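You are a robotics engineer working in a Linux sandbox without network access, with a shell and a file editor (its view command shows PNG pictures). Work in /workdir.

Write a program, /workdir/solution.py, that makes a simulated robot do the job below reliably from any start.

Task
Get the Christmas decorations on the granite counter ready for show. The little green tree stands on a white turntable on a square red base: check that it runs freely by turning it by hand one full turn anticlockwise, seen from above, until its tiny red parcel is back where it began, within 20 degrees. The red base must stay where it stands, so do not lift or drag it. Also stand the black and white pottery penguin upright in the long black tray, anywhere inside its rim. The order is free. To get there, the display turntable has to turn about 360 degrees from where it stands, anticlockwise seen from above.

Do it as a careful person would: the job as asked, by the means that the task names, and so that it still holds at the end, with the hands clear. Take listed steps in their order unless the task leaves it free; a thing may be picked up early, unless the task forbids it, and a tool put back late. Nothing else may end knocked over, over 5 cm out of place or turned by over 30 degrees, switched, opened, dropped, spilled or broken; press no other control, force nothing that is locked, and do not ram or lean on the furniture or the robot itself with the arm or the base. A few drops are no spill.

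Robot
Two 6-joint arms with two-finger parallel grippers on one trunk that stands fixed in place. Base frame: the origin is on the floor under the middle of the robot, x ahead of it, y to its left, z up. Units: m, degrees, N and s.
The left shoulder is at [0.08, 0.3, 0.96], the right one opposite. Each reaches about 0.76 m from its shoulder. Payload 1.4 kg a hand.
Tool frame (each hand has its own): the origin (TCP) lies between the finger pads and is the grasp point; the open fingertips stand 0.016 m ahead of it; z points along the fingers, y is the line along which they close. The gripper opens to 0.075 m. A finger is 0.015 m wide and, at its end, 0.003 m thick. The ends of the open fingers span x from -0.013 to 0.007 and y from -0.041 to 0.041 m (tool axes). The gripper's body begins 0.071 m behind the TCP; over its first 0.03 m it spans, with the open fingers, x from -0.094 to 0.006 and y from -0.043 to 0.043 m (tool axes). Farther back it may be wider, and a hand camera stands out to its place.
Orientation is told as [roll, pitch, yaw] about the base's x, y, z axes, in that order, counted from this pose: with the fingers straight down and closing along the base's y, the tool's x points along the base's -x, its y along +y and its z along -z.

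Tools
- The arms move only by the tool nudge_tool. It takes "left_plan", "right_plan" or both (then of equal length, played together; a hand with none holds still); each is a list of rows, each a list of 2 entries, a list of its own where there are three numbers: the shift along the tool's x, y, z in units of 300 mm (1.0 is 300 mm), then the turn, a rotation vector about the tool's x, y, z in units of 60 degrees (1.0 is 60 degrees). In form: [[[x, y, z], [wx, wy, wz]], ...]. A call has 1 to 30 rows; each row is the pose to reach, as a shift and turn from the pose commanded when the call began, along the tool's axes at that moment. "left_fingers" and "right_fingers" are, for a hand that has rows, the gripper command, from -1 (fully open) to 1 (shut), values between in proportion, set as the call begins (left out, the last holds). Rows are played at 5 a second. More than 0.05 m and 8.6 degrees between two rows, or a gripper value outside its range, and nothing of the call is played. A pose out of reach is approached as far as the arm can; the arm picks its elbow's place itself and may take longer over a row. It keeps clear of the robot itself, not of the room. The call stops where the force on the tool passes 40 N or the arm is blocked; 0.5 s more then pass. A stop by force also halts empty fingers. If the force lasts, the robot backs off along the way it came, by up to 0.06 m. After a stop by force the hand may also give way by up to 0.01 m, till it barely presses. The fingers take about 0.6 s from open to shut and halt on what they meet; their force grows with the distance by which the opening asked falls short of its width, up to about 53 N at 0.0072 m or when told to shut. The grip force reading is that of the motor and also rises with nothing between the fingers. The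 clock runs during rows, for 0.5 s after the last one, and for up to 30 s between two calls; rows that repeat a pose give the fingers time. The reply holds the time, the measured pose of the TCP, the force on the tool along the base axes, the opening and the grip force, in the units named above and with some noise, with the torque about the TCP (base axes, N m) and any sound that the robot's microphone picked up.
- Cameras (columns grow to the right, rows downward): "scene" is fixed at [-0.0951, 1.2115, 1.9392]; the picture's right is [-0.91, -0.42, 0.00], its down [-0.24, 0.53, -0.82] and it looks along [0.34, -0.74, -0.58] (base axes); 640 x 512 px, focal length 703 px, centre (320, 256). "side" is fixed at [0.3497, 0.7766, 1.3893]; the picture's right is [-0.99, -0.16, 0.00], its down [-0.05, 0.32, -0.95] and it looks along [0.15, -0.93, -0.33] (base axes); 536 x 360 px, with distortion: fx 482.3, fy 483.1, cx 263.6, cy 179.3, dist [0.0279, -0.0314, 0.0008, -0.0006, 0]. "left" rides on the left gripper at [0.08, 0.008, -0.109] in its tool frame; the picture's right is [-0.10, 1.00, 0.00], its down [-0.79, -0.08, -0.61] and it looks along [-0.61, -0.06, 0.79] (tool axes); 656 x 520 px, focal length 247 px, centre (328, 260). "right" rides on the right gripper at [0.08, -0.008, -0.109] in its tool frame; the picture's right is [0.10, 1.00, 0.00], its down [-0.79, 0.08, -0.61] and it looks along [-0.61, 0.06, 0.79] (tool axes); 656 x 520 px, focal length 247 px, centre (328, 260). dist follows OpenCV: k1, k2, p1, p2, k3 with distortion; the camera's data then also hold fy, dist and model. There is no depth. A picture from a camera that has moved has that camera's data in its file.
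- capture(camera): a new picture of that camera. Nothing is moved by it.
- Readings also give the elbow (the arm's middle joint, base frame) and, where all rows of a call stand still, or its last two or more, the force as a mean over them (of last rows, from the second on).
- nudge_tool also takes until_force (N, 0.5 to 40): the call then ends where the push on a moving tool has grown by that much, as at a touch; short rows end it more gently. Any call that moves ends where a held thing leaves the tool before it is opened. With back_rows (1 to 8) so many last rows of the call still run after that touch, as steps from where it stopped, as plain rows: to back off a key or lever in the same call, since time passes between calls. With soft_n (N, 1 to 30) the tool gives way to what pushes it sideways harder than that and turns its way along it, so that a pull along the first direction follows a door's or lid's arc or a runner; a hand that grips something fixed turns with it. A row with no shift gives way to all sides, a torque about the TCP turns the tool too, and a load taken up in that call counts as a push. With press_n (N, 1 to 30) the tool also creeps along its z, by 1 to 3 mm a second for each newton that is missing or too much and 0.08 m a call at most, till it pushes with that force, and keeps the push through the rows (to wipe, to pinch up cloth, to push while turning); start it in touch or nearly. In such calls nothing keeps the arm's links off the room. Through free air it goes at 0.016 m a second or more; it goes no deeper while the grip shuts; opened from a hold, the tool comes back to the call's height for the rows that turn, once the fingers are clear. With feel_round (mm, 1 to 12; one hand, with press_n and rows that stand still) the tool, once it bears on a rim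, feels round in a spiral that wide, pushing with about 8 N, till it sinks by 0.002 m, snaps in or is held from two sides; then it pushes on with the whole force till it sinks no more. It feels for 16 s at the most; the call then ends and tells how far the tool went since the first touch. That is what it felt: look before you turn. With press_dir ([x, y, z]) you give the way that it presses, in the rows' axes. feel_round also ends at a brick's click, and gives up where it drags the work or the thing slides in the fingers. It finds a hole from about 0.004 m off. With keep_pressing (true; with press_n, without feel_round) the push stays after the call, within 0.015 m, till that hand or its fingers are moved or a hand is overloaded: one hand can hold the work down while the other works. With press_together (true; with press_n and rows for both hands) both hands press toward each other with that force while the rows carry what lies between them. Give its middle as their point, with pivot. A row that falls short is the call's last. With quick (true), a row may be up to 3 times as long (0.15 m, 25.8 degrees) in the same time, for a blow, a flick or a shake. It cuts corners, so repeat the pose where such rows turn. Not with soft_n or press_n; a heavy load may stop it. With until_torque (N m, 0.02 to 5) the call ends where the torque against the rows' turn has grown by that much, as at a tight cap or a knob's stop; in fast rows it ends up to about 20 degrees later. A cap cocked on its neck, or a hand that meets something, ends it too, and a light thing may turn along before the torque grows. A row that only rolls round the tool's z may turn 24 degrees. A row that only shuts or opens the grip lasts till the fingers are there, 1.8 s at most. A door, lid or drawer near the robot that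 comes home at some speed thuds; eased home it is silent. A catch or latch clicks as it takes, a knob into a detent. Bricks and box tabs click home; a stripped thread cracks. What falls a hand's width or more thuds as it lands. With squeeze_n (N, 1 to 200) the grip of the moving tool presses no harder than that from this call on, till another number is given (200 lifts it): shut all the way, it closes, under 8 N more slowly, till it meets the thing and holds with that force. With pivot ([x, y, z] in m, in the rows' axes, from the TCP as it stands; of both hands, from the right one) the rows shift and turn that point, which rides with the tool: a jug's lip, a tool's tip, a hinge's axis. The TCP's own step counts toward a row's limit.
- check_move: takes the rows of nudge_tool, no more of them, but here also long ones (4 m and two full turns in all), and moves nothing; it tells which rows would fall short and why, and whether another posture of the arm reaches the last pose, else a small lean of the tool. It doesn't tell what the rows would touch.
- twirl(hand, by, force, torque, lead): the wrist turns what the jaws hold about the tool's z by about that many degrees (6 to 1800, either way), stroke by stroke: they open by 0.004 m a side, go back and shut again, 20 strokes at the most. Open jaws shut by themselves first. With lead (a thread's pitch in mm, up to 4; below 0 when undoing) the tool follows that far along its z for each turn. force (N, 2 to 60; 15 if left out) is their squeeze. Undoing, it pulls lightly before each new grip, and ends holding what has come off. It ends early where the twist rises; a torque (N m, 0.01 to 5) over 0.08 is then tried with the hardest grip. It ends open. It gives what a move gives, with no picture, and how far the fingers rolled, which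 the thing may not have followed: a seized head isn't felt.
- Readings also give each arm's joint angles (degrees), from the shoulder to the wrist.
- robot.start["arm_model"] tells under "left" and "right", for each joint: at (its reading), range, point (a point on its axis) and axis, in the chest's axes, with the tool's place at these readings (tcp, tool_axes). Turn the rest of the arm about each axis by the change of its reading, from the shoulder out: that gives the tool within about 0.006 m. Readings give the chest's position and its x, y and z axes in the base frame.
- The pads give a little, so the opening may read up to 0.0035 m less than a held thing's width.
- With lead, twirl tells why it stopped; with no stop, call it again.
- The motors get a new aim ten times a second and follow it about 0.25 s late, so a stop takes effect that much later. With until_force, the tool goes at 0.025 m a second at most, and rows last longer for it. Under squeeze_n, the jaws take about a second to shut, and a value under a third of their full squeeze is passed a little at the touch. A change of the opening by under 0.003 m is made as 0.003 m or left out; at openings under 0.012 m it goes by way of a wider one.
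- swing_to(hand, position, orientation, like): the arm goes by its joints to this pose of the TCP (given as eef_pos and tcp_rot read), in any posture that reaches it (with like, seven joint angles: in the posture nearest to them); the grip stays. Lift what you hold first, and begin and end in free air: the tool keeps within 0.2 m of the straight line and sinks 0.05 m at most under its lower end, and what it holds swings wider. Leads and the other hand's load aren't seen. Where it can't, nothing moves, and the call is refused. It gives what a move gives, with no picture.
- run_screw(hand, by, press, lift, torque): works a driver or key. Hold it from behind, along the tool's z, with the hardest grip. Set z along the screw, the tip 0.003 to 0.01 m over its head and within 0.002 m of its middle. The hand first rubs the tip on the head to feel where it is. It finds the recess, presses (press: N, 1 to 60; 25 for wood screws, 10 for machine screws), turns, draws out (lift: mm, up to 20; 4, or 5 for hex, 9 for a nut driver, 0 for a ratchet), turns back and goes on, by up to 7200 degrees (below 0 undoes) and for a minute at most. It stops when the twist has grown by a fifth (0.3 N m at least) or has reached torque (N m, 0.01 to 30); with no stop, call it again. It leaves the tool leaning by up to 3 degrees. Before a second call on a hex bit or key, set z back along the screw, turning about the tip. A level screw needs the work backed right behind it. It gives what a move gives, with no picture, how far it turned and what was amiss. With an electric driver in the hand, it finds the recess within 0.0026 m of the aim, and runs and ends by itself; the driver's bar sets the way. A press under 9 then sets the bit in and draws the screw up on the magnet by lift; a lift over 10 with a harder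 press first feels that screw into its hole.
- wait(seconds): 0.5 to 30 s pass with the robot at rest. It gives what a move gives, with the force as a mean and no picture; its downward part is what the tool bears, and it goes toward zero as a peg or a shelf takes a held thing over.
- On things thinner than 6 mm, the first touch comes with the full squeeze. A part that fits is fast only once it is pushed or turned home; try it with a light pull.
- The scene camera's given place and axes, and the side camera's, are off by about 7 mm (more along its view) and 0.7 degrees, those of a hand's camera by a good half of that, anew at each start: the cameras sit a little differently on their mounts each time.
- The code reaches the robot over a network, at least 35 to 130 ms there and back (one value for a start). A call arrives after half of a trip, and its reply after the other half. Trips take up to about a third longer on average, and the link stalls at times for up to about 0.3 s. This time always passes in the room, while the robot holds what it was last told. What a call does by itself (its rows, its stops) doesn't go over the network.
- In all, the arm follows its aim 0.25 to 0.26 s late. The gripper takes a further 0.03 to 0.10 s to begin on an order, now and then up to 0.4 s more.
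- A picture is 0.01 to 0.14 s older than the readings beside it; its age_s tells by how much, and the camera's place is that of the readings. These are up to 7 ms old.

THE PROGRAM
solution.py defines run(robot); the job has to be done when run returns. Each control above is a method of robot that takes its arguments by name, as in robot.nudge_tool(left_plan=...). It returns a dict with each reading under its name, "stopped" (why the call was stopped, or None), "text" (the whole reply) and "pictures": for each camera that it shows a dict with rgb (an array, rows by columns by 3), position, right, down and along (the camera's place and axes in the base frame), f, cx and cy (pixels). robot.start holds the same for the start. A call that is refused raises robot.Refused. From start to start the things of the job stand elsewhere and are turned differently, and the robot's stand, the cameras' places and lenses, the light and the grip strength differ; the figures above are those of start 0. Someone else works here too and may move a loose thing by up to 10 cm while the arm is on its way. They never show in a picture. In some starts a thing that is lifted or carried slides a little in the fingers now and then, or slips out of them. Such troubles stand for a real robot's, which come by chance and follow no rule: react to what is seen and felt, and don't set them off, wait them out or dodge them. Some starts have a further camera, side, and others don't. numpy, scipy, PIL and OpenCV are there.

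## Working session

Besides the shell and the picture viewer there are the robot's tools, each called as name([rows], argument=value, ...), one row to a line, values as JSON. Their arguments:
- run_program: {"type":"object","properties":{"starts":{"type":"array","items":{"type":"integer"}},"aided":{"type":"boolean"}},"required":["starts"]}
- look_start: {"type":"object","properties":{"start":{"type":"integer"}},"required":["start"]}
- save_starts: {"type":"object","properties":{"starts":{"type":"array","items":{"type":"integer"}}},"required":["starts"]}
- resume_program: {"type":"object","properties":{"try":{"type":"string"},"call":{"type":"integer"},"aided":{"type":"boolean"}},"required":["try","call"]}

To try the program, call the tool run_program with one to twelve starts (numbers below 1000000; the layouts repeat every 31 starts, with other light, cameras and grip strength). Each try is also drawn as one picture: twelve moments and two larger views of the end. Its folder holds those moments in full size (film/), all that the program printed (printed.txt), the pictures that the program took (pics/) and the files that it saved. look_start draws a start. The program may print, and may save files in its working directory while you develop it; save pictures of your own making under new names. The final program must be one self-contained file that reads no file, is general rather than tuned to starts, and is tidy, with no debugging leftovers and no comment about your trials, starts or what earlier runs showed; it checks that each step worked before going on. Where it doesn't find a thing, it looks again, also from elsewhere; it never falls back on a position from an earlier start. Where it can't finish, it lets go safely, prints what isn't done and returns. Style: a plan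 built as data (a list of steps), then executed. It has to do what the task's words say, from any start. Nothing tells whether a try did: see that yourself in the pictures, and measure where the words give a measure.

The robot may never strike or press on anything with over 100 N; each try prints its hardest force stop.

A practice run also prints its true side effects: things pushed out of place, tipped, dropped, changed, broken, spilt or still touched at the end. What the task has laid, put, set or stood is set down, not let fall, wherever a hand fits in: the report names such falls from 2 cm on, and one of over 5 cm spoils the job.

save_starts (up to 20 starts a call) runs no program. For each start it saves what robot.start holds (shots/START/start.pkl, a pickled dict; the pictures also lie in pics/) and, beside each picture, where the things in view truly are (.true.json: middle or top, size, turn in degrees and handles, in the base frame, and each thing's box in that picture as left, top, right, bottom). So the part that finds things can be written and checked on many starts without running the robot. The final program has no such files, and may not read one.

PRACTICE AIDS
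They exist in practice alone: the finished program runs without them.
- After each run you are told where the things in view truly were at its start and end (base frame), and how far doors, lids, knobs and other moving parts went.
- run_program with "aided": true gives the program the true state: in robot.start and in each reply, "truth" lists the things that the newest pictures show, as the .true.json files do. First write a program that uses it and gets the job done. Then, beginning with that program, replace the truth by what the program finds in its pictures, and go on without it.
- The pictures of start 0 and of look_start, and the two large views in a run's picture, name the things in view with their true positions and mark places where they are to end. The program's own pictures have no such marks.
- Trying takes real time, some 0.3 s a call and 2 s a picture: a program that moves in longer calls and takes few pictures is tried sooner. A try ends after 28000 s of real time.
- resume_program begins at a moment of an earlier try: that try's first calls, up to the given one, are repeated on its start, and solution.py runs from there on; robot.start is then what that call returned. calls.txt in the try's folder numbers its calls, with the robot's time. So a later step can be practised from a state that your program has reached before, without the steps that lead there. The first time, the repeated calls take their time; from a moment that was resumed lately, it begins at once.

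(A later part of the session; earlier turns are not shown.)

```bash
cd /workdir && cat src/f_penguin.py src/g_plan.py dev.py x3.py mk.sh lg.sh
```

```text
# ---------------------------------------------------------------- moving the penguin

# short: by how much the pads stop short of the head's middle; slack: the room between each open finger and the head
Grasp = namedtuple("Grasp", "arm azimuth dip short slack")


def least_gap(obstacles, middles, radii):
    """The least gap between balls and the blocks of some things, each given with its pose."""
    gaps = []
    for thing, pose in obstacles:
        points = pose.to_local(middles)
        for low, high in thing.blocks:
            outside = np.maximum(np.subtract(low, points), np.subtract(points, high))
            gaps.append((np.linalg.norm(np.maximum(outside, 0), axis=-1) + np.minimum(outside.max(-1), 0) - radii).min())
    return min(gaps)


class Penguin:
    """Takes the penguin by its head, carries it low over the rim and sets it down in the tray."""

    SLACKS = [0.007, 0.0035]
    SQUEEZE = 30
    SHUT = 2 * HEAD_RADIUS - 0.004      # fingers that shut no farther can't flick a slipping head away
    CARRY_HEIGHT = TRAY_RIM + 0.012
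    SAG, DROOP = 0.016, 3   # how far the soft arm sinks and tips under the penguin's weight
    PLAY = 0.009            # how much friction holds the hand up as it reaches out, and lets it down as it draws in
    STRETCHES = [(22, 0), (19, 0), (16, 0), (13, 0), (10, 0), (8, 0.002), (6, 0.004), (4, 0.006), (2, 0.008)]

    def __init__(self, cell):
        self.cell = cell
        self.arm = self.grasp = self.opening = None
        self.penguin = self.tray = self.counter = None
        self.neighbours, self.blocked = {}, []
        self.origin = self.goal = self.in_hand = self.level_hand = None
        self.close_by = False

    # ---- choosing the grasp

    def fingers_round(self, grasp):
        """The tool's pose and opening with the head between the fingers, and the beak too if it points at one."""
        R, head = self.counter.R @ pointing(grasp.azimuth, grasp.dip), self.penguin.to_base(HEAD)
        _, aside, ahead = (self.penguin.to_base(BEAK_TIP) - head) @ R
        beak = max(abs(aside) - HEAD_RADIUS, 0) if ahead + grasp.short < FINGERTIP - 0.003 else 0
        return Pose(head - R @ (PAD + [0, -np.sign(aside) * beak / 2, grasp.short]), R), 2 * (HEAD_RADIUS + grasp.slack) + beak

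    def way_back(self, grasp, distance):
        """The shift from the grasp back up the slope by which the hand comes in."""
        return distance * self.counter.R @ (0.5 * UP - heading(grasp.azimuth))

    def place(self, grasp):
        """Where the way back from the grasp crosses the tray's middle line, but well clear of its ends."""
        start, way = self.tray.to_local(self.penguin.p), self.way_back(grasp, 1) @ self.tray.R
        return self.tray.to_base([np.clip(start[0] - start[1] * way[0] / way[1], -0.11, 0.11), 0, TRAY_FLOOR])

    def gaps(self, grasp):
        """The room that the hand has on its way in and out, and the room that the penguin has."""
        obstacles = [(TRAY, self.tray)] + [(thing, self.counter.carrying(pose)) for thing, pose in self.neighbours.values()]
        pose, opening = self.fingers_round(grasp)
        finger = FINGER_BALLS + [0, opening / 2, 0, 0]
        balls = np.vstack([finger, finger * [1, -1, 1, 1], BODY_BALLS])
        across = self.place(grasp) - self.penguin.p
        way_out = [share * across + self.CARRY_HEIGHT * UP for share in np.linspace(0.2, 1, 5)] + [across]
        way_in = [self.way_back(grasp, distance) for distance in np.linspace(0, 0.12, 9)]
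        return (least_gap(obstacles, pose.to_base(balls[:, :3]) + np.array(way_in + way_out)[:, None], balls[:, 3]),
                least_gap(obstacles, self.penguin.p + 0.04 * UP + np.array(way_out), 0.032))

    def grasp_from(self, arm, azimuth, slack=0.0):
        """The steepest grasp from that azimuth that the arm reaches, or None."""
        reachable = None
        for dip, short in reversed(self.STRETCHES):
            grasp = Grasp(arm, azimuth, dip, short, slack)
            pose, _ = self.fingers_round(grasp)
            if not arm.reaches(pose.shifted((0.008 - short) * heading(arm.azimuth_to(pose.p)))):
                break
            reachable = grasp
        return reachable

    def drawback(self, grasp):
        """Grows as a grasp gets tight for room, stretched, slanted, wide for the beak or like one that was blocked."""
        pose, opening = self.fingers_round(grasp)
        hand_gap, load_gap = self.gaps(grasp)
        room = 2000 * max(0.01 - hand_gap, 0) + 100 * max(0.03 - hand_gap, 0) + 700 * max(-load_gap, 0) - 1000 * grasp.slack
        stretch = 1000 * grasp.short - 0.2 * grasp.dip + 20 * np.linalg.norm(pose.p - grasp.arm.pivots[0])
        slant = 0.05 * abs(grasp.azimuth) + 0.05 * abs(grasp.azimuth - grasp.arm.azimuth_to(pose.p))
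        blocked = sum(max(15 - abs(grasp.azimuth - azimuth), 0) for azimuth in self.blocked)
        return room + stretch + slant + blocked + 200 * opening

    def choose_grasp(self, arms):
        ways = [self.grasp_from(arm, azimuth) for arm in arms for azimuth in range(-42, 43, 6)]
        grasps = [way._replace(slack=slack) for way in ways if way for slack in self.SLACKS]
        if not grasps:
            raise Trouble("the penguin is out of reach")
        self.grasp = min(grasps, key=self.drawback)
        self.arm = self.grasp.arm

    def take_in(self, view, penguin, tray):
        """Note where everything stands; a neighbour that this picture doesn't show keeps its place by the tray."""
        self.tray, self.counter = tray, Pose(tray.p, tray.R @ yaw(-bearing(tray.R[:, 0])))
        self.penguin = standing_on(view, penguin, self.counter, 0)
        for thing, pose in ((DISPLAY, find(view, DISPLAY)), (POST, post_near(view, self.counter, self.penguin.p))):
            if pose is not None:
                self.neighbours[thing.name] = thing, self.counter.inverse().carrying(pose)

    # ---- steps

    def survey(self):
        """Look over the counter, then again from closer with the hand that will take the penguin."""
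        arms = [self.cell.right, self.cell.left]
        view, poses = self.cell.seek([PENGUIN, TRAY], arms)
        self.take_in(view, *poses)
        self.choose_grasp(arms)
        middle = (self.tray.p + self.place(self.grasp)) / 2
        azimuth = 0.6 * self.arm.azimuth_to(middle)
        lookout = self.arm.within_reach(Pose(middle - 0.16 * heading(azimuth) + 0.22 * UP, pointing(azimuth, 45)), 0.1)
        view, poses = self.cell.seek([PENGUIN, TRAY], [self.arm], first=[lookout])
        self.take_in(view, *poses)
        self.choose_grasp([self.arm])

    def approach(self):
        """Come up to the head in stages, keeping the goal in step with where the readings put the penguin."""
        arm, place, surveyed = self.arm, self.place(self.grasp), self.penguin.p
        self.close_by = True
        for distance, within in ((0.11, 0.04), (0.055, CLOSE)):
            pose, self.opening = self.fingers_round(self.grasp)
            arm.move(pose.shifted(self.way_back(self.grasp, distance)), opening=self.opening, pace=0.02)
            _, self.penguin = arm.look_at(PENGUIN, self.penguin, within)
        if np.linalg.norm((self.penguin.p - surveyed)[:2]) > 0.025:
            raise Trouble("the penguin is no longer where it stood")
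        self.goal = place + (self.penguin.p - surveyed) * [0.7, 0.7, 1]

    def reach_head(self):
        """Put the fingers round the head. Small steps stick and jump, so a miss is mended by coming in anew."""
        arm = self.arm
        self.grasp = self.grasp_from(arm, self.grasp.azimuth, self.grasp.slack) or self.grasp
        pose, self.opening = self.fingers_round(self.grasp)
        wanted = pose.to_local(self.penguin.to_base(HEAD))
        aim = pose.shifted(0.002 * pose.R[:, 2] - self.PLAY / 2 * UP)
        for tolerance in ([0.005, 0.003, 0.006], [0.006, 0.005, 0.007], [0.007, 0.007, 0.008], [0.007, 0.008, 0.008]):
            arm.move(aim.shifted(self.way_back(self.grasp, 0.04)), arm.within_reach(aim), opening=self.opening, pace=0.008)
            if arm.lag @ pose.R[:, 2] < -0.019:
                self.blocked.append(self.grasp.azimuth)
                raise Trouble("something holds the hand back")
            _, self.penguin = arm.look_at(PENGUIN, self.penguin, 0.015)
            head = arm.tool.to_local(self.penguin.to_base(HEAD))
            if np.all(np.abs(head - wanted) < tolerance) and head[2] < FINGERTIP - 0.003:
                self.origin = self.penguin.to_base(HEAD) - self.counter.R @ HEAD
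                return
            aim = aim.shifted(arm.tool.R @ (head - wanted))
        raise Trouble("can't get the fingers round the penguin's head")

    def grip(self):
        arm = self.arm
        self.in_hand, self.level_hand = arm.tool.inverse().carrying(self.penguin), arm.tool.R
        arm.set_fingers(self.SHUT, squeeze_n=self.SQUEEZE)
        self.look_at_load()

    def lift(self):
        """Aim higher by as much as the arm will sink under the load."""
        arm, tool = self.arm, self.arm.tool
        R = tool.R @ turn(np.radians([0, -self.DROOP, 0]))
        arm.move(*[arm.within_reach(Pose(tool.p + (height + self.SAG) * UP + 0.005 * tool.R[:, 2], R), 0.05)
                   for height in (0, self.CARRY_HEIGHT)], pace=0.01)
        self.look_at_load()
        if self.penguin.p[2] - self.origin[2] < 0.005:
            raise Trouble("the penguin hasn't come up with the hand")

    def carry(self):
        """Bring the penguin over the goal, just high enough to pass the tray's rim."""
        arm, foot = self.arm, np.r_[self.goal[:2], self.origin[2] + self.CARRY_HEIGHT]
        there = self.aim_with_foot_at(foot + self.PLAY * UP)
        rise = arm.aim.toward(there, 0.1)
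        arm.move(arm.within_reach(rise.shifted((there.p - rise.p)[2] * UP)), there, pace=0.015)
        for _ in range(3):
            self.look_at_load()
            if np.linalg.norm((foot - self.penguin.p)[:2]) < 0.012:
                return
            arm.move(self.aim_with_foot_at(foot), pace=0.015)
        raise Trouble("can't bring the penguin to where it has to go")

    def set_down(self):
        """Lower the penguin till the hand sinks no more, and let the tray take its whole weight."""
        self.arm.move(self.aim_with_foot_at(self.goal), pace=0.006)
        self.lower()
        self.look_at_load()
        if self.penguin.p[2] - self.goal[2] > 0.011:
            raise Trouble("the penguin doesn't come to rest where it should")

    def let_go(self):
        self.arm.set_fingers(self.opening + (0.01 if self.in_hand else 0))
        self.in_hand = None
        self.arm.back_away()
        self.close_by = False

    def check_tray(self):
        view, (penguin, tray) = self.cell.seek([PENGUIN, TRAY], [self.arm])
        place = tray.to_local(standing_on(view, penguin, tray, TRAY_FLOOR).p)
        if np.any(np.abs(place[:2]) > TRAY_INSIDE - 0.02):
            raise Trouble("the penguin is not inside the rim")
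        print(f"The penguin stands in the tray, {1000 * abs(place[1]):.0f} mm from its middle line.")

    def withdraw(self):
        """Put a penguin that is still held back where it stood, and take the hands away."""
        if self.holding():
            self.goal = self.origin
            if not attempt([self.carry, self.set_down]) and self.holding():
                attempt([self.lower])
        if self.close_by:
            self.let_go()
        self.cell.park_all()

    # ---- the penguin in the hand

    def holding(self):
        return self.in_hand is not None and self.arm.opening > self.SHUT + 0.002

    def look_at_load(self):
        """Find how the penguin hangs in the fingers; if the picture doesn't tell, it hangs as before."""
        if not self.holding():
            raise Trouble("the penguin is not in the fingers")
        tool = self.arm.tool
        expected = tool.carrying(self.in_hand)
        self.penguin = follow(self.arm.look(), PENGUIN, expected, shift=(0.003, 0.003, 0.006), lean=2) or expected
        self.in_hand = tool.inverse().carrying(self.penguin)

    def aim_with_foot_at(self, foot):
        """Where to aim so that the penguin's foot comes there, with the hand turned as when it took hold."""
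        return self.arm.aim_for(Pose(foot - self.level_hand @ self.in_hand.p, self.level_hand))

    def lower(self):
        arm, stalls = self.arm, 0
        for _ in range(20):
            height = arm.tool.p[2]
            arm.move(arm.aim.shifted(-0.005 * UP))
            stalls = stalls + 1 if height - arm.tool.p[2] < 0.0015 else 0
            if stalls == 2:
                break
        arm.move(arm.within_reach(arm.tool))


# ---------------------------------------------------------------- the plan

Job = namedtuple("Job", "goal steps back_off tries")


def make_plan(cell):
    turntable, penguin = Turntable(cell), Penguin(cell)
    return [
        Job("turn the turntable one full turn anticlockwise",
            steps=[turntable.find_display, turntable.reach_tree, turntable.turn_round, turntable.check_base],
            back_off=turntable.withdraw, tries=4),
        Job("stand the penguin in the tray",
            steps=[penguin.survey, penguin.approach, penguin.reach_head, penguin.grip, penguin.lift,
                   penguin.carry, penguin.set_down, penguin.let_go, penguin.check_tray],
            back_off=penguin.withdraw, tries=6),
    ]


def attempt(steps):
    for step in steps:
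        try:
            step()
        except Trouble as trouble:
            print(f"{step.__name__.replace('_', ' ').capitalize()}: {trouble}.")
            return False
    return True


def run(robot):
    undone = make_plan(Cell(robot))
    hands_clear = True
    for job in list(undone):
        for _ in range(job.tries):
            if hands_clear and job in undone:
                if attempt(job.steps):
                    undone.remove(job)
                hands_clear = attempt([job.back_off]) or attempt([job.back_off])
    for job in undone:
        print(f"Not done: {job.goal}.")


# ---- development logging (not part of the final program)
import pickle, builtins, traceback
np.set_printoptions(precision=4,suppress=True,linewidth=200)
_f=open('out.txt','w'); _LOG=[]; _TRUTH={}
def dbg(*a): builtins.print(*a,file=_f,flush=True)
def print(*a): dbg('>>>',*a); builtins.print(*a)
def _step():
    return '/'.join(f.name for f in traceback.extract_stack() if f.name in dir(Turntable)+dir(Penguin)+dir(Cell) and not f.name.startswith('_'))
class _Proxy:
    def __init__(s,r): s._r=r; s.start=r.start; s.Refused=r.Refused; s.n=0
    def __getattr__(s,k):
        def call(**kw):
            r=getattr(s._r,k)(**kw); s.n+=1; s.last=r
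            for t in r.get('truth') or []: _TRUTH[t['name']]=t
            return r
        return call
_play=Arm.play
def _logplay(self,poses,options):
    try: _play(self,poses,options)
    finally:
        r=self.cell.readings; h=self.side; T=self.tool; A=poses[-1]
        dbg(f"#{self.cell.robot.n} t={r['t']} {_step()} {h[0]} at {T.p} dip {np.degrees(np.arcsin(-T.R[2,2])):.0f} az {bearing(T.R[:,2]):.0f} lag {((T.p-A.p)*1000).round(1)} {np.degrees(turn_between(A.R,T.R)).round(1)} F {r[h+'_wrist_force']} w {r[h+'_width']} g {r[h+'_grasp_force']} el {r[h+'_joint angles'][3]}",r['stopped'] or '',*[l for l in r['text'].split('\n') if 'sound' in l or 'heard' in l])
Arm.play=_logplay
_look=Arm.look
def _loglook(self):
    v=_look(self); v.arm=self
    _LOG.append((_step(),self.side,dict(self.cell.readings,**self.cell.robot.last),self.cell.robot.n)); return v
Arm.look=_loglook
def _logged(fn,name):
    def g(view,thing,*a,**k):
        p=fn(view,thing,*a,**k); T=_TRUTH.get({'tree display':'turning tree display','penguin':'pottery penguin','tray':'long black tray'}.get(thing.name),{})
        s=f"    {name} {thing.name}: "
        if p is None: s+='NONE'
        else:
            s+=f"{p.p} tilt {np.degrees(np.arccos(p.R[2,2])):.0f} q {fit(view,thing,p,(2,)).quality:.2f} l {likeness_at(view,thing,p):.2f}"
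            if thing is PENGUIN: s+=f" yaw {wrap(bearing(p.R[:,0])+90):.0f} head in tool {((view.arm.tool.to_local(p.to_base(HEAD)))*1000).round(1)}"
            if thing is DISPLAY: s+=f" tier in tool {((view.arm.tool.to_local(p.to_base([0,0,.1276])))*1000).round(1)}"
        dbg(s,'| true',T.get('centre'),T.get('yaw'),T.get('tilt')); return p
    return g
find=_logged(find,'find'); follow=_logged(follow,'follow')
_measure=Turntable.measure
def _logmeasure(self,*a):
    _measure(self,*a); dbg(f"    TURNED {self.turned:.1f} true",_TRUTH.get('display turntable',{}).get('now'),'base',_TRUTH.get('turning tree display',{}).get('centre'),_TRUTH.get('turning tree display',{}).get('tilt'))
Turntable.measure=_logmeasure
_move=Arm.move
_run=run
def run(robot):
    pickle.dump(robot.start,open('start.pkl','wb'))
    try: _run(_Proxy(robot))
    finally: pickle.dump(_LOG,open('log.pkl','wb'))
_choose=Penguin.choose_grasp
def _logchoose(self,arms):
    _choose(self,arms); g=self.grasp; P=self.neighbours.get(POST.name)
    dbg(f"    GRASP {self.arm.side} az {g.azimuth:.0f} dip {g.dip} short {g.short} gaps {np.round(self.gaps(g),3)} slack {g.slack} opening {self.fingers_round(g)[1]:.4f} penguin {self.penguin.p} yaw {bearing(self.penguin.R[:,0])+90:.0f} place {self.place(g)} post",P and (self.counter.carrying(P[1]).p-self.penguin.p).round(3))
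Penguin.choose_grasp=_logchoose


_plan=make_plan
def make_plan(cell): return [_plan(cell)[1]._replace(tries=3)]
cd /workdir; cat src/[a-g]_*.py > final.py; cat final.py dev.py $1 > solution.py; python -m py_compile solution.py
cut -c1-${2:-235} runs/$1/out.txt | grep -v "bring\|park\|find tray\|post:\|tree display"
```

```bash
cd /workdir && cat src/c_vision.py
```

```text
# ---------------------------------------------------------------- seeing

Sighting = namedtuple("Sighting", "pose quality length")     # the share of the outline that fits, and its length


def ramp(values, low, high):
    return np.clip((values - low) / (high - low), 0, 1)


class View:
    """A picture, taken from a camera whose axes are the picture's right, down and along."""

    def __init__(self, picture, camera, in_front=()):
        self.camera = camera
        self.focal = picture["f"]
        self.centre = np.array([picture["cx"], picture["cy"]]) - 0.5
        self.rgb = np.asarray(picture["rgb"])[..., :3].astype(np.float32)
        self.size = np.array(self.rgb.shape[1::-1])
        self.hidden = cv2.dilate(self.silhouette(in_front), np.ones((7, 7), np.uint8)) > 0
        r, g, b = cv2.split(cv2.GaussianBlur(self.rgb, (0, 0), 0.7))
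        log_r, log_g, log_b = np.log([r + 10, g + 10, b + 10])
        granite = self.project(COUNTER_TOP)
        granite = granite[self.shows(granite)]
        warmth, wood = (tint / max(np.percentile(self.pick(tint, granite) if len(granite) > 30 else tint, 60), 10)
                        for tint in (r - b, (r + g) / 2 - b / 2))
        white = ramp(b / np.median(g[~self.hidden]), 1.3, 2.2) * ramp(log_b - log_r, -0.65, -0.45)
        red, green = ramp(log_r - 2 * log_g + log_b, 0.2, 0.55), ramp(log_g - log_r, 0, 0.2)
        black = ramp(warmth, 0.85, 0.5) * (1 - green)
        self.colours = {"red": red, "green": green, "black": black, "pied": np.maximum(black, white) * (1 - red),
                        "wood": ramp(cv2.GaussianBlur(wood, (0, 0), 1.5), 1.2, 1.7),
                        "gold": ramp(log_g - log_b, 0.35, 0.6) * ramp(log_r - log_g, -0.1, 0.05)}
        self.contrasts = {"red": np.maximum(r - 2 * g + b, 0), "green": np.maximum(2 * g - r - b, 0), "white": b,
                          "grey": b - r, "glossy": np.maximum(70 * ramp(warmth, 1.3, 0), 50 * white),
                          "black": 40 * ramp(warmth, 0.95, 0.35), "wood": 30 * wood}

    def project(self, points):
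        local = self.camera.to_local(points)
        return self.centre + self.focal * local[..., :2] / np.maximum(local[..., 2:], 1e-3)

    def rays(self, pixels):
        return normalised(np.column_stack([(pixels - self.centre) / self.focal, np.ones(len(pixels))]) @ self.camera.R.T)

    def silhouette(self, solids):
        mask = np.zeros(self.size[::-1], np.uint8)
        for solid in solids:
            cv2.fillConvexPoly(mask, cv2.convexHull(np.round(self.project(solid)).astype(np.int32)), 1)
        return mask

    def pick(self, image, pixels):
        index = np.clip(np.round(pixels).astype(int), 0, self.size - 1)
        return image[index[..., 1], index[..., 0]]

    def shows(self, pixels, border=0):
        return ((pixels > border) & (pixels < self.size - 1 - border)).all(-1) & ~self.pick(self.hidden, pixels)

    def edges(self, colour, pixels, normals, reach):
        """Where the colour falls off most within reach along each normal, and how steeply."""
        steps = np.arange(-reach - 2.5, reach + 2.51, 0.5)
        line = pixels[:, None] + steps[:, None] * normals[:, None]
        values = map_coordinates(self.contrasts[colour], [line[..., 1], line[..., 0]], order=1, mode="nearest")
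        kernel = np.array([0.3, 0.7, 1, 1, 0, -1, -1, -0.7, -0.3]) / 3
        fall = np.lib.stride_tricks.sliding_window_view(values, len(kernel), axis=1) @ kernel
        steps = steps[4:-4]
        best = np.argmax((fall * np.exp(-0.5 * (steps / (1.5 * reach)) ** 2))[:, 1:-1], axis=1) + 1
        before, peak, after = (fall[np.arange(len(pixels)), best + k] for k in (-1, 0, 1))
        offset = steps[best] + 0.5 * np.clip(0.5 * (before - after) / np.minimum(before - 2 * peak + after, -1e-6), -1, 1)
        return pixels + normals * offset[:, None], peak


def calibrate(picture, tool, opening):
    """The hand camera's true pose in the tool frame, from where the open fingers appear in it."""
    axes = Rotation.from_matrix(np.array([picture[key] for key in ("right", "down", "along")]).T).as_matrix()
    view = View(picture, Pose(tool.to_local(picture["position"]), tool.R.T @ axes))
    counts = [14, 5, 3, 2, 7, 16]
    points = np.vstack([a + (b - a) * (np.arange(n)[:, None] + 0.5) / n
                        for a, b, n in zip(FINGER_EDGE, FINGER_EDGE[1:], counts)])
    points = both_sides(points + [0, opening / 2, 0])
    tangents = both_sides(np.repeat(np.diff(FINGER_EDGE, axis=0), counts, axis=0))
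    outward = np.repeat([1, -1], sum(counts))[:, None]
    spread = np.repeat([0.006, 0.012], 3)

    def seen(model, change):
        return view.project(Pose(change[:3], turn(change[3:])).to_base(model))

    change = np.zeros(6)
    for reach in (22, 16, 10, 6, 4, 3, 2, 2):
        pixels = seen(points, change)
        normals = normalised(seen(points + 0.01 * tangents, change) - pixels)[:, ::-1] * [1, -1] * outward
        targets, strength = view.edges("grey", pixels, normals, reach)
        clear = strength > 15
        change = least_squares(lambda x: np.r_[((seen(points, x) - targets) * normals).sum(1)[clear], x / spread],
                               change, loss="cauchy", f_scale=0.3 * reach, x_scale=1e-3).x
    if np.mean(clear & (np.linalg.norm(targets - pixels, axis=1) < 1)) < 0.5:
        return view.camera
    fingers = Pose(change[:3], turn(change[3:]))
    return Pose(fingers.to_local(view.camera.p), fingers.R.T @ view.camera.R)


def outline(view, thing, pose):
    """The thing's visible outline: for each part its colour, points on it and outward normals."""
    eye = pose.to_local(view.camera.p)
    parts = sorted(thing.parts, key=lambda part: round(part[0].mean(0)[:2] @ eye[:2], 6))
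    labels = np.full(view.size[::-1], -1, np.int8)
    hulls = []
    for k, (points, _) in enumerate(parts):
        pixels = np.clip(view.project(pose.to_base(points)), -3000, 3000)
        order = cv2.convexHull(pixels.astype(np.float32), returnPoints=False)[:, 0]
        cv2.fillConvexPoly(labels, np.round(pixels[order] * 16).astype(np.int32), k, shift=4)
        hulls.append((points[order], pixels[order]))
    for k, (points, corners) in enumerate(hulls):
        colour = parts[k][1]
        sides = np.roll(corners, -1, axis=0) - corners
        lengths = np.linalg.norm(sides, axis=1) + 1e-9
        starts = np.r_[0, np.cumsum(lengths)]
        marks = np.arange(1.5, starts[-1], 3.0)
        side = np.searchsorted(starts, marks, "right") - 1
        share = ((marks - starts[side]) / lengths[side])[:, None]
        samples = points[side] + share * (np.roll(points, -1, axis=0) - points)[side]
        pixels = view.project(pose.to_base(samples))
        normals = normalised(sides[side])[:, ::-1] * [1, -1]
        normals *= np.sign(((pixels - corners.mean(0)) * normals).sum(1))[:, None]
        beyond = view.pick(labels, pixels + 2 * normals)
        alike = [i for i, part in enumerate(parts) if part[1] == colour]
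        keep = (view.shows(pixels, 4) & (view.pick(labels, pixels - 1.5 * normals) == k)
                & (beyond < k) & ~np.isin(beyond, alike))
        if colour and keep.any():
            yield colour, samples[keep], normals[keep]


def fit(view, thing, guess, reaches, shift=0.02, lean=4.0, spin=10.0):
    """Lay the thing's outline on the picture's edges, about within shift, lean and spin of the guess."""
    spread = np.r_[np.broadcast_to(shift, 3), np.radians([lean, lean, spin])]
    change, quality = np.zeros(6), 0.0

    def posed(x):
        return Pose(guess.p + x[:3], guess.R @ turn(x[3:]))

    def misfit(x):
        return ((view.project(posed(x).to_base(points)) - targets) * normals).sum(1)

    for reach in reaches:
        found = [(samples, out, *view.edges(colour, view.project(posed(change).to_base(samples)), out, reach))
                 for colour, samples, out in outline(view, thing, posed(change))]
        if sum(len(part[0]) for part in found) < 20:
            return Sighting(guess, 0.0, 0.0)
        points, normals, targets, strength = (np.concatenate(column) for column in zip(*found))
        clear = strength > 6
        for _ in range(4):
            error = misfit(change)
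            slope = np.stack([(misfit(change + 1e-6 * e) - error) / 1e-6 for e in np.eye(6)], axis=1)
            weight = clear / (1 + (error / (0.3 * reach)) ** 2) / max(1, 0.5 * reach) ** 2
            change = change - np.linalg.solve(slope.T @ (weight[:, None] * slope) + np.diag(spread ** -2.0),
                                              slope.T @ (weight * error) + change / spread ** 2)
        quality = np.mean(clear & (np.abs(error) < 1.5))
    return Sighting(posed(change), quality, len(points) * np.linalg.norm(view.camera.to_local(posed(change).to_base(thing.anchor))))


def facing(rays, axis):
    """Frames with z along the axis and x as nearly along each ray as can be."""
    across = normalised(np.cross(axis, rays))
    return np.stack([np.cross(across, axis), across, np.broadcast_to(axis, across.shape)], axis=-1)


def likeness(view, thing, origins, frames):
    """From 0 to 1 for each pose: how well the colours at the thing's probes agree."""
    score = np.ones(len(origins))
    for k, (points, colour, wanted) in enumerate(thing.probes):
        pixels = view.project(origins[:, None] + points @ frames.transpose(0, 2, 1))
        shown = view.shows(pixels)
        agree = view.pick(view.colours[colour], pixels)
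        agree = np.where(shown, agree if wanted else 1 - agree, 0.3 if k == 0 else 0.6)
        score *= agree.mean(1)
    return score


def likeness_at(view, thing, pose):
    ray = pose.to_base(thing.anchor) - view.camera.p
    frames = facing(ray[None], pose.R[:, 2]) if thing.round else pose.R[None]
    return likeness(view, thing, pose.p[None], frames)[0]


def candidates(view, thing, near, within):
    """The few poses on the counter whose colours agree best."""
    usable = (view.colours[thing.probes[0][1]] > 0.5) & ~view.hidden
    rays = view.rays(np.argwhere(usable[::thing.stride, ::thing.stride])[:, ::-1] * thing.stride)
    ranges = 0.09 * 1.05 ** np.arange(44)
    anchors = view.camera.p + rays[:, None] * ranges[:, None]
    ray, step = np.nonzero((np.abs(anchors[..., 2] - thing.anchor[2] - COUNTER_HEIGHT) < 0.025 + 0.08 * ranges)
                           & (np.linalg.norm((anchors - near)[..., :2], axis=-1) < within + 0.03))
    if not len(ray):
        return []
    choices = [facing(rays[ray], UP)] if thing.round else \
        [np.broadcast_to(yaw(a), (len(ray), 3, 3)) for a in range(0, thing.repeat, 10)]
    origins = [anchors[ray, step] - frames @ thing.anchor for frames in choices]
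    scores = np.concatenate([likeness(view, thing, *each) for each in zip(origins, choices)])
    origins, frames, best = np.concatenate(origins), np.concatenate(choices), []
    while len(best) < 3 and scores.max() > 0.12:
        k = np.argmax(scores)
        best.append(Pose(origins[k], frames[k]))
        scores[np.linalg.norm(origins - origins[k], axis=1) < 0.03] = 0
    return best


def follow(view, thing, expected, quality=0.3, **leeway):
    """The thing's pose if it is very nearly where it is expected, or None."""
    sighting = fit(view, thing, expected, (9, 6, 4, 3, 2, 2), **leeway)
    return sighting.pose if sighting.quality > quality and likeness_at(view, thing, sighting.pose) > 0.12 else None


def find(view, thing, near=UP, within=np.inf):
    """The thing's pose, sought all over the picture or within a distance of a point, or None."""
    spins = range(0, thing.repeat, 30) if thing.round else [0]
    sightings = [fit(view, thing, Pose(pose.p, pose.R @ yaw(spin)), (10, 7, 5, 3, 2), spin=15)
                 for pose in candidates(view, thing, near, within) for spin in spins]
    sightings = [s for s in sightings if s.quality > 0.4 and likeness_at(view, thing, s.pose) > 0.15]
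    if not sightings:
        return None
    return max(sightings, key=lambda s: s.length * s.quality ** 2 * likeness_at(view, thing, s.pose)).pose


def parcel_angle(view, display):
    """The red parcel's bearing on the display, from both parcels against the disc and the tree, or None."""
    tree = view.silhouette([display.to_base(cone) for cone in TREE]) > 0
    backdrop = cv2.erode(view.silhouette([display.to_base(DISC)]) | tree, np.ones((3, 3), np.uint8)) & ~view.hidden
    eye = display.to_local(view.camera.p)
    angles = np.arange(0, 360, 1.5)
    score = np.zeros(len(angles))
    for colour, parcel in PARCELS.items():
        before = (backdrop * (2 * view.colours[colour] - 1)).astype(np.float32)
        behind = before * ~tree
        for k, angle in enumerate(angles):
            corners = parcel @ yaw(angle).T
            middle = corners.mean(0)
            evidence = before if (eye - middle)[:2] @ middle[:2] > 0 else behind
            mask = view.silhouette([display.to_base(corners)])
            score[k] += cv2.mean(evidence, mask)[0] * cv2.countNonZero(mask)
    if score.max() < 0.15 * (0.012 * view.focal / np.linalg.norm(eye)) ** 2:
        return None
    best = angles[np.argmax(score)]
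    offsets = wrap(angles - best)
    return best + np.average(offsets, weights=np.maximum(score - 0.8 * score.max(), 0) * (abs(offsets) < 30))


def standing_on(view, penguin, plane, height):
    """The penguin fitted anew as standing at a height in the plane's frame, which fixes its range."""
    eye, head = plane.to_local(view.camera.p), plane.to_local(penguin.to_base(HEAD))
    foot = eye + (head - eye) * (height + HEAD[2] - eye[2]) / (head[2] - eye[2]) - HEAD
    guess = Pose(plane.to_base(foot), plane.R @ yaw(bearing(plane.R.T @ penguin.R[:, 0])))
    return fit(view, PENGUIN, guess, (4, 3, 2, 2), shift=(0.02, 0.02, 0.001), lean=1).pose


def post_near(view, counter, point):
    """The upright that stands on the counter within a hand's length of the point, or None."""
    steps = np.arange(-0.15, 0.15, 0.005)
    feet = counter.to_base(counter.to_local(point) * [1, 1, 0] + grid(steps, steps, [0]))
    scores = likeness(view, POST, feet, np.broadcast_to(counter.R, (len(feet), 3, 3)))
    return follow(view, POST, Pose(feet[np.argmax(scores)], counter.R), 0.7, shift=(0.02, 0.02, 0.001), lean=2, spin=1)
```

```bash
cd /workdir && cat src/e_turn.py; cat off.py geo.py r2.py v10.py; ls runs start0 shots | head -80
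```

```text
# ---------------------------------------------------------------- turning the turntable

class Turntable:
    """Pinches the tree's top tier lightly and swings the hand round it, as often as a full turn takes."""

    TIER_RADIUS, TIER_HEIGHT = CONES[-1][:2]
    SQUEEZE = 10
    TOLERANCE = 5

    def __init__(self, cell):
        self.cell = cell
        self.arm = self.dip = self.span = self.end = None
        self.display = self.stand = self.first_angle = None
        self.turned = 0.0

    def pose(self, azimuth, back=0.0):
        """The tool's pose with the tier between the pads, or that far back from it."""
        R = self.display.R @ pointing(azimuth - bearing(self.display.R[:, 0]), self.dip)
        return Pose(self.display.to_base(self.TIER_HEIGHT * UP) - R @ (PAD + [0, 0, back]), R)

    def swing(self, tool, angle, display_at_end):
        """Go round the tree, which the arm's readings put in a slightly different place from each side."""
        around = self.display.inverse().carrying(tool)
        self.arm.move(*[self.display.toward(display_at_end, share).carrying(Pose(np.zeros(3), yaw(share * angle))).carrying(around)
                        for share in np.linspace(0, 1, int(abs(angle) / 5) + 2)[1:]])

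    def adopt(self, display):
        """Keep the frame of the square base turned the same way from one sighting to the next."""
        before = 0 if self.display is None else bearing(self.display.R[:, 0])
        self.display = Pose(display.p, display.R @ yaw(90 * round((before - bearing(display.R[:, 0])) / 90)))

    def look(self, within=CLOSE):
        view, display = self.arm.look_at(DISPLAY, self.display, within)
        self.adopt(display)
        return view

    def find_display(self):
        _, (display,) = self.cell.seek([DISPLAY], [self.cell.left, self.cell.right])
        self.adopt(display)
        arms = [self.cell.left, self.cell.right][::1 if display.p[1] > 0 else -1]
        for self.dip, self.span in ((35, 76), (30, 76), (30, 63), (22, 63), (15, 47)):
            for self.arm in arms:
                self.end = self.arm.azimuth_to(display.p) + self.span / 2
                if self.arm.reaches(*[self.pose(azimuth, -0.02) for azimuth in (self.end - self.span, self.end)]):
                    return
        raise Trouble("the turntable is out of reach")

    def reach_tree(self):
        self.cell.bring(self.arm, self.pose(self.end, 0.13), FULL_OPENING)
        self.look(within=0.06)
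        self.arm.move(self.pose(self.end, 0.055))
        self.look()
        self.arm.move(self.pose(self.end), pace=0.012)
        self.measure(0)
        self.stand = self.display

    def measure(self, expected):
        """Update how far the disc has turned; `expected` is the change since the last measure."""
        self.turned += expected
        angle = parcel_angle(self.look(), self.display)
        if angle is None:
            self.arm.move(self.pose(self.end, 0.06))
            angle = parcel_angle(self.look(), self.display)
            self.arm.move(self.pose(self.end), pace=0.012)
        if angle is None:
            raise Trouble("can't make out the parcels")
        if self.first_angle is None:
            self.first_angle = angle
        self.turned += wrap(angle - self.first_angle - self.turned)

    def pinch(self):
        """Shut the fingers on the tier from both sides alike, so that the light base isn't pushed."""
        arm = self.arm
        self.look()
        aside = arm.tool.to_local(self.display.to_base(self.TIER_HEIGHT * UP))[1]
        if abs(aside) > 0.002:
            arm.move(arm.aim.shifted(aside * arm.aim.R[:, 1]))
        arm.set_fingers(0, squeeze_n=self.SQUEEZE)
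        if abs(arm.opening - 2 * self.TIER_RADIUS) > 0.012:
            raise Trouble("the fingers have missed the tree's top tier")
        self.look()

    def stroke(self, angle):
        """Swing back with open fingers, pinch, and swing forward by the angle."""
        self.swing(self.pose(self.end), -angle, self.display)
        self.pinch()
        self.swing(self.arm.tool, angle, self.stand)
        self.arm.set_fingers(FULL_OPENING)
        self.measure(angle)

    def turn_round(self):
        for _ in range(12):
            remaining = 360 - self.turned
            if abs(remaining) < self.TOLERANCE:
                return
            self.stroke(max(remaining / np.ceil(abs(remaining) / self.span), -8))
        raise Trouble(f"the turntable has turned by {self.turned:.0f} degrees")

    def check_base(self):
        shift = np.linalg.norm((self.display.p - self.stand.p)[:2])
        print(f"The turntable has turned by {self.turned:.0f} degrees; its base is {1000 * shift:.0f} mm from where it stood.")

    def withdraw(self):
        if self.arm in self.cell.raised:
            self.arm.set_fingers(FULL_OPENING)
            self.arm.back_away()
        self.cell.park_all()


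import sys,time
from ds import *
exec(''.join(open(f'/workdir/src/{n}.py').read() for n in('a_geometry','b_things','c_vision')))
np.set_printoptions(precision=4,suppress=True,linewidth=170)
def toolpose(r,h): return Pose(np.array(r[h+'_eef_pos']),tool_axes(r[h+'_tcp_rot']))
def cals(st): return {h:calibrate(st['pictures'][h],toolpose(st,h),st[h+'_width']) for h in('left','right')}
def mkview(r,h,cal):
    T=toolpose(r,h); w=r[h+'_width']; f=FINGER+[0,w/2,0]
    v=View(r['pictures'][h],Pose(T.to_base(cal.p),T.R@cal.R),[T.to_base(s) for s in(f,f*[1,-1,1],GRIPPER_BODY)]); v.tool=T; return v
def draw(v,items,size=400,pad=25,full=False):
    U=[v.project(p.to_base(s)) for th,p in items if p is not None for _,s,_ in outline(v,th,p)]
    U=np.vstack(U) if U else np.array([[0,0],[656,520.]])
    c=(U.min(0)+U.max(0))/2; h=(U.max(0)-U.min(0)).max()/2+pad
    if full: c=np.array([328,260]);h=328
    k=size/2/h
    im=cv2.warpAffine(v.rgb,np.array([[k,0,size/2-k*c[0]],[0,k,size/2-k*c[1]]]),(size,size),flags=cv2.INTER_LINEAR)
    im=(255*(np.clip(im,0,255)/255)**.7).astype(np.uint8)
    for u in U: cv2.circle(im,tuple(np.round((u-c)*k+size/2).astype(int)),1 if k>1.5 else 0,(0,255,255),-1)
    return np.ascontiguousarray(im[::-1,::-1])
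NAMES={'tree display':'turning tree display','penguin':'pottery penguin','tray':'long black tray'}
import pickle, numpy as np, cv2, json, glob
def load(s): return pickle.load(open(f'shots/{s}/start.pkl','rb'))
def truth(s):
    T={}
    for f in glob.glob(f'shots/{s}/pics/*.true.json'):
        for t in json.load(open(f))['things']: T[t['name']]=t
    return T
def ray(p,u,v):
    d=np.array(p['along'])+np.array(p['right'])*(u-p['cx'])/p['f']+np.array(p['down'])*(v-p['cy'])/p.get('fy',p['f'])
    return np.array(p['position']),d/np.linalg.norm(d)
def onplane(p,u,v,val,ax=2):
    o,d=ray(p,u,v); return o+d*(val-o[ax])/d[ax]
def proj(p,X):
    X=np.asarray(X,float)-p['position']; z=X@np.array(p['along'])
    return np.stack([p['cx']+p['f']*(X@np.array(p['right']))/z,p['cy']+p.get('fy',p['f'])*(X@np.array(p['down']))/z],-1)
def grid(img,k=2,step=50):
    im=cv2.resize(img,None,fx=k,fy=k,interpolation=cv2.INTER_CUBIC)
    for x in range(0,img.shape[1],step):
        cv2.line(im,(x*k,0),(x*k,im.shape[0]),(0,255,255),1); cv2.putText(im,str(x),(x*k+2,12),0,0.4,(255,255,255))
    for y in range(0,img.shape[0],step):
        cv2.line(im,(0,y*k),(im.shape[1],y*k),(0,255,255),1); cv2.putText(im,str(y),(2,y*k+12),0,0.4,(255,255,255))
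    return im
from r1 import *
exec(open('src/f_penguin.py').read())
def scene(s,shift=(0,0)):
    T=geo.truth(s); k='near cupboard left door'
    d=np.array(T[k]['centre'][:2])-[.493,.448] if k in T else np.array(T['left stocking holder']['centre'][:2])-[.245,-.49]
    P=Penguin(cell); at=lambda n,o=0:Pose(np.r_[T[n]['centre'][:2],.934],yaw(T[n]['yaw']+o))
    P.tray=at('long black tray'); P.counter=Pose(P.tray.p,np.eye(3)); P.penguin=at('pottery penguin',-90).shifted(np.r_[shift,0])
    for th,p in((DISPLAY,at('turning tree display')),(POST,Pose(np.r_[d+[.686,-.0675],.934],np.eye(3)))): P.neighbours[th.name]=th,P.counter.inverse().carrying(p)
    return P
def show(P,tag):
    t=time.process_time(); post=P.counter.carrying(P.neighbours[POST.name][1]).p-P.penguin.p
    try: P.choose_grasp([cell.left,cell.right])
    except Trouble: print(tag,P.penguin.p[:2].round(3),'OUT OF REACH'); return
    g=P.grasp; print(tag,P.penguin.p[:2].round(3),'post',post[:2].round(3),g.arm.side,'az',g.azimuth,'dip',g.dip,'short',g.short,'gaps',np.round(P.gaps(g),3),'slack',g.slack,'open %.3f'%P.fingers_round(g)[1],'place %.2f'%P.tray.to_local(P.place(g))[0],'t %.1f'%(time.process_time()-t))
if __name__=='__main__':
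    for s in range(31): show(scene(s),s)
    show(scene(26,(.047,.047)),'26m'); show(scene(2,(.071,-.007)),'2m'); show(scene(7,(.024,.095)),'7m'); show(scene(16,(-.007,.092)),'16m')
from off import *
d='runs/012_start30'; st=pickle.load(open(d+'/start.pkl','rb')); C=cals(st)
L=pickle.load(open(d+'/log.pkl','rb')); ims=[]
for step,h,r,n in L:
    if n in (7,19):
        v=mkview(r,h,C[h]); g=lambda a:np.repeat((255*np.clip(a,0,1)).astype(np.uint8)[::-1,::-1,None],3,2)
        ims+=[(255*(v.rgb/255)**.7).astype(np.uint8)[::-1,::-1],g(v.colours['pied']),g(v.contrasts['glossy']/70)]
sheet(ims,'pics/a.png',3)
runs:
003_start0
004_start1
004_start11
004_start13
004_start14
004_start16
004_start20
004_start26
004_start3
004_start30
004_start5
004_start7
004_start8
005_start1
006_start1
006_start11
006_start16
006_start26
007_start1
008_start1
008_start11
008_start16
008_start26
008_start5
008_start7
009_start1
009_start10
009_start2
009_start25
009_start26
009_start7
010_start13
011_start1
011_start16
011_start2
011_start7
012_start10
012_start13
012_start16
012_start17
012_start21
012_start22
012_start24
012_start25
012_start26
012_start30
012_start5
012_start7

shots:
0
1
10
11
12
124
13
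14
15
155
16
17
18
19
2
20
21
22
23
24
25
26
27
28
29
3
30
31
32
```

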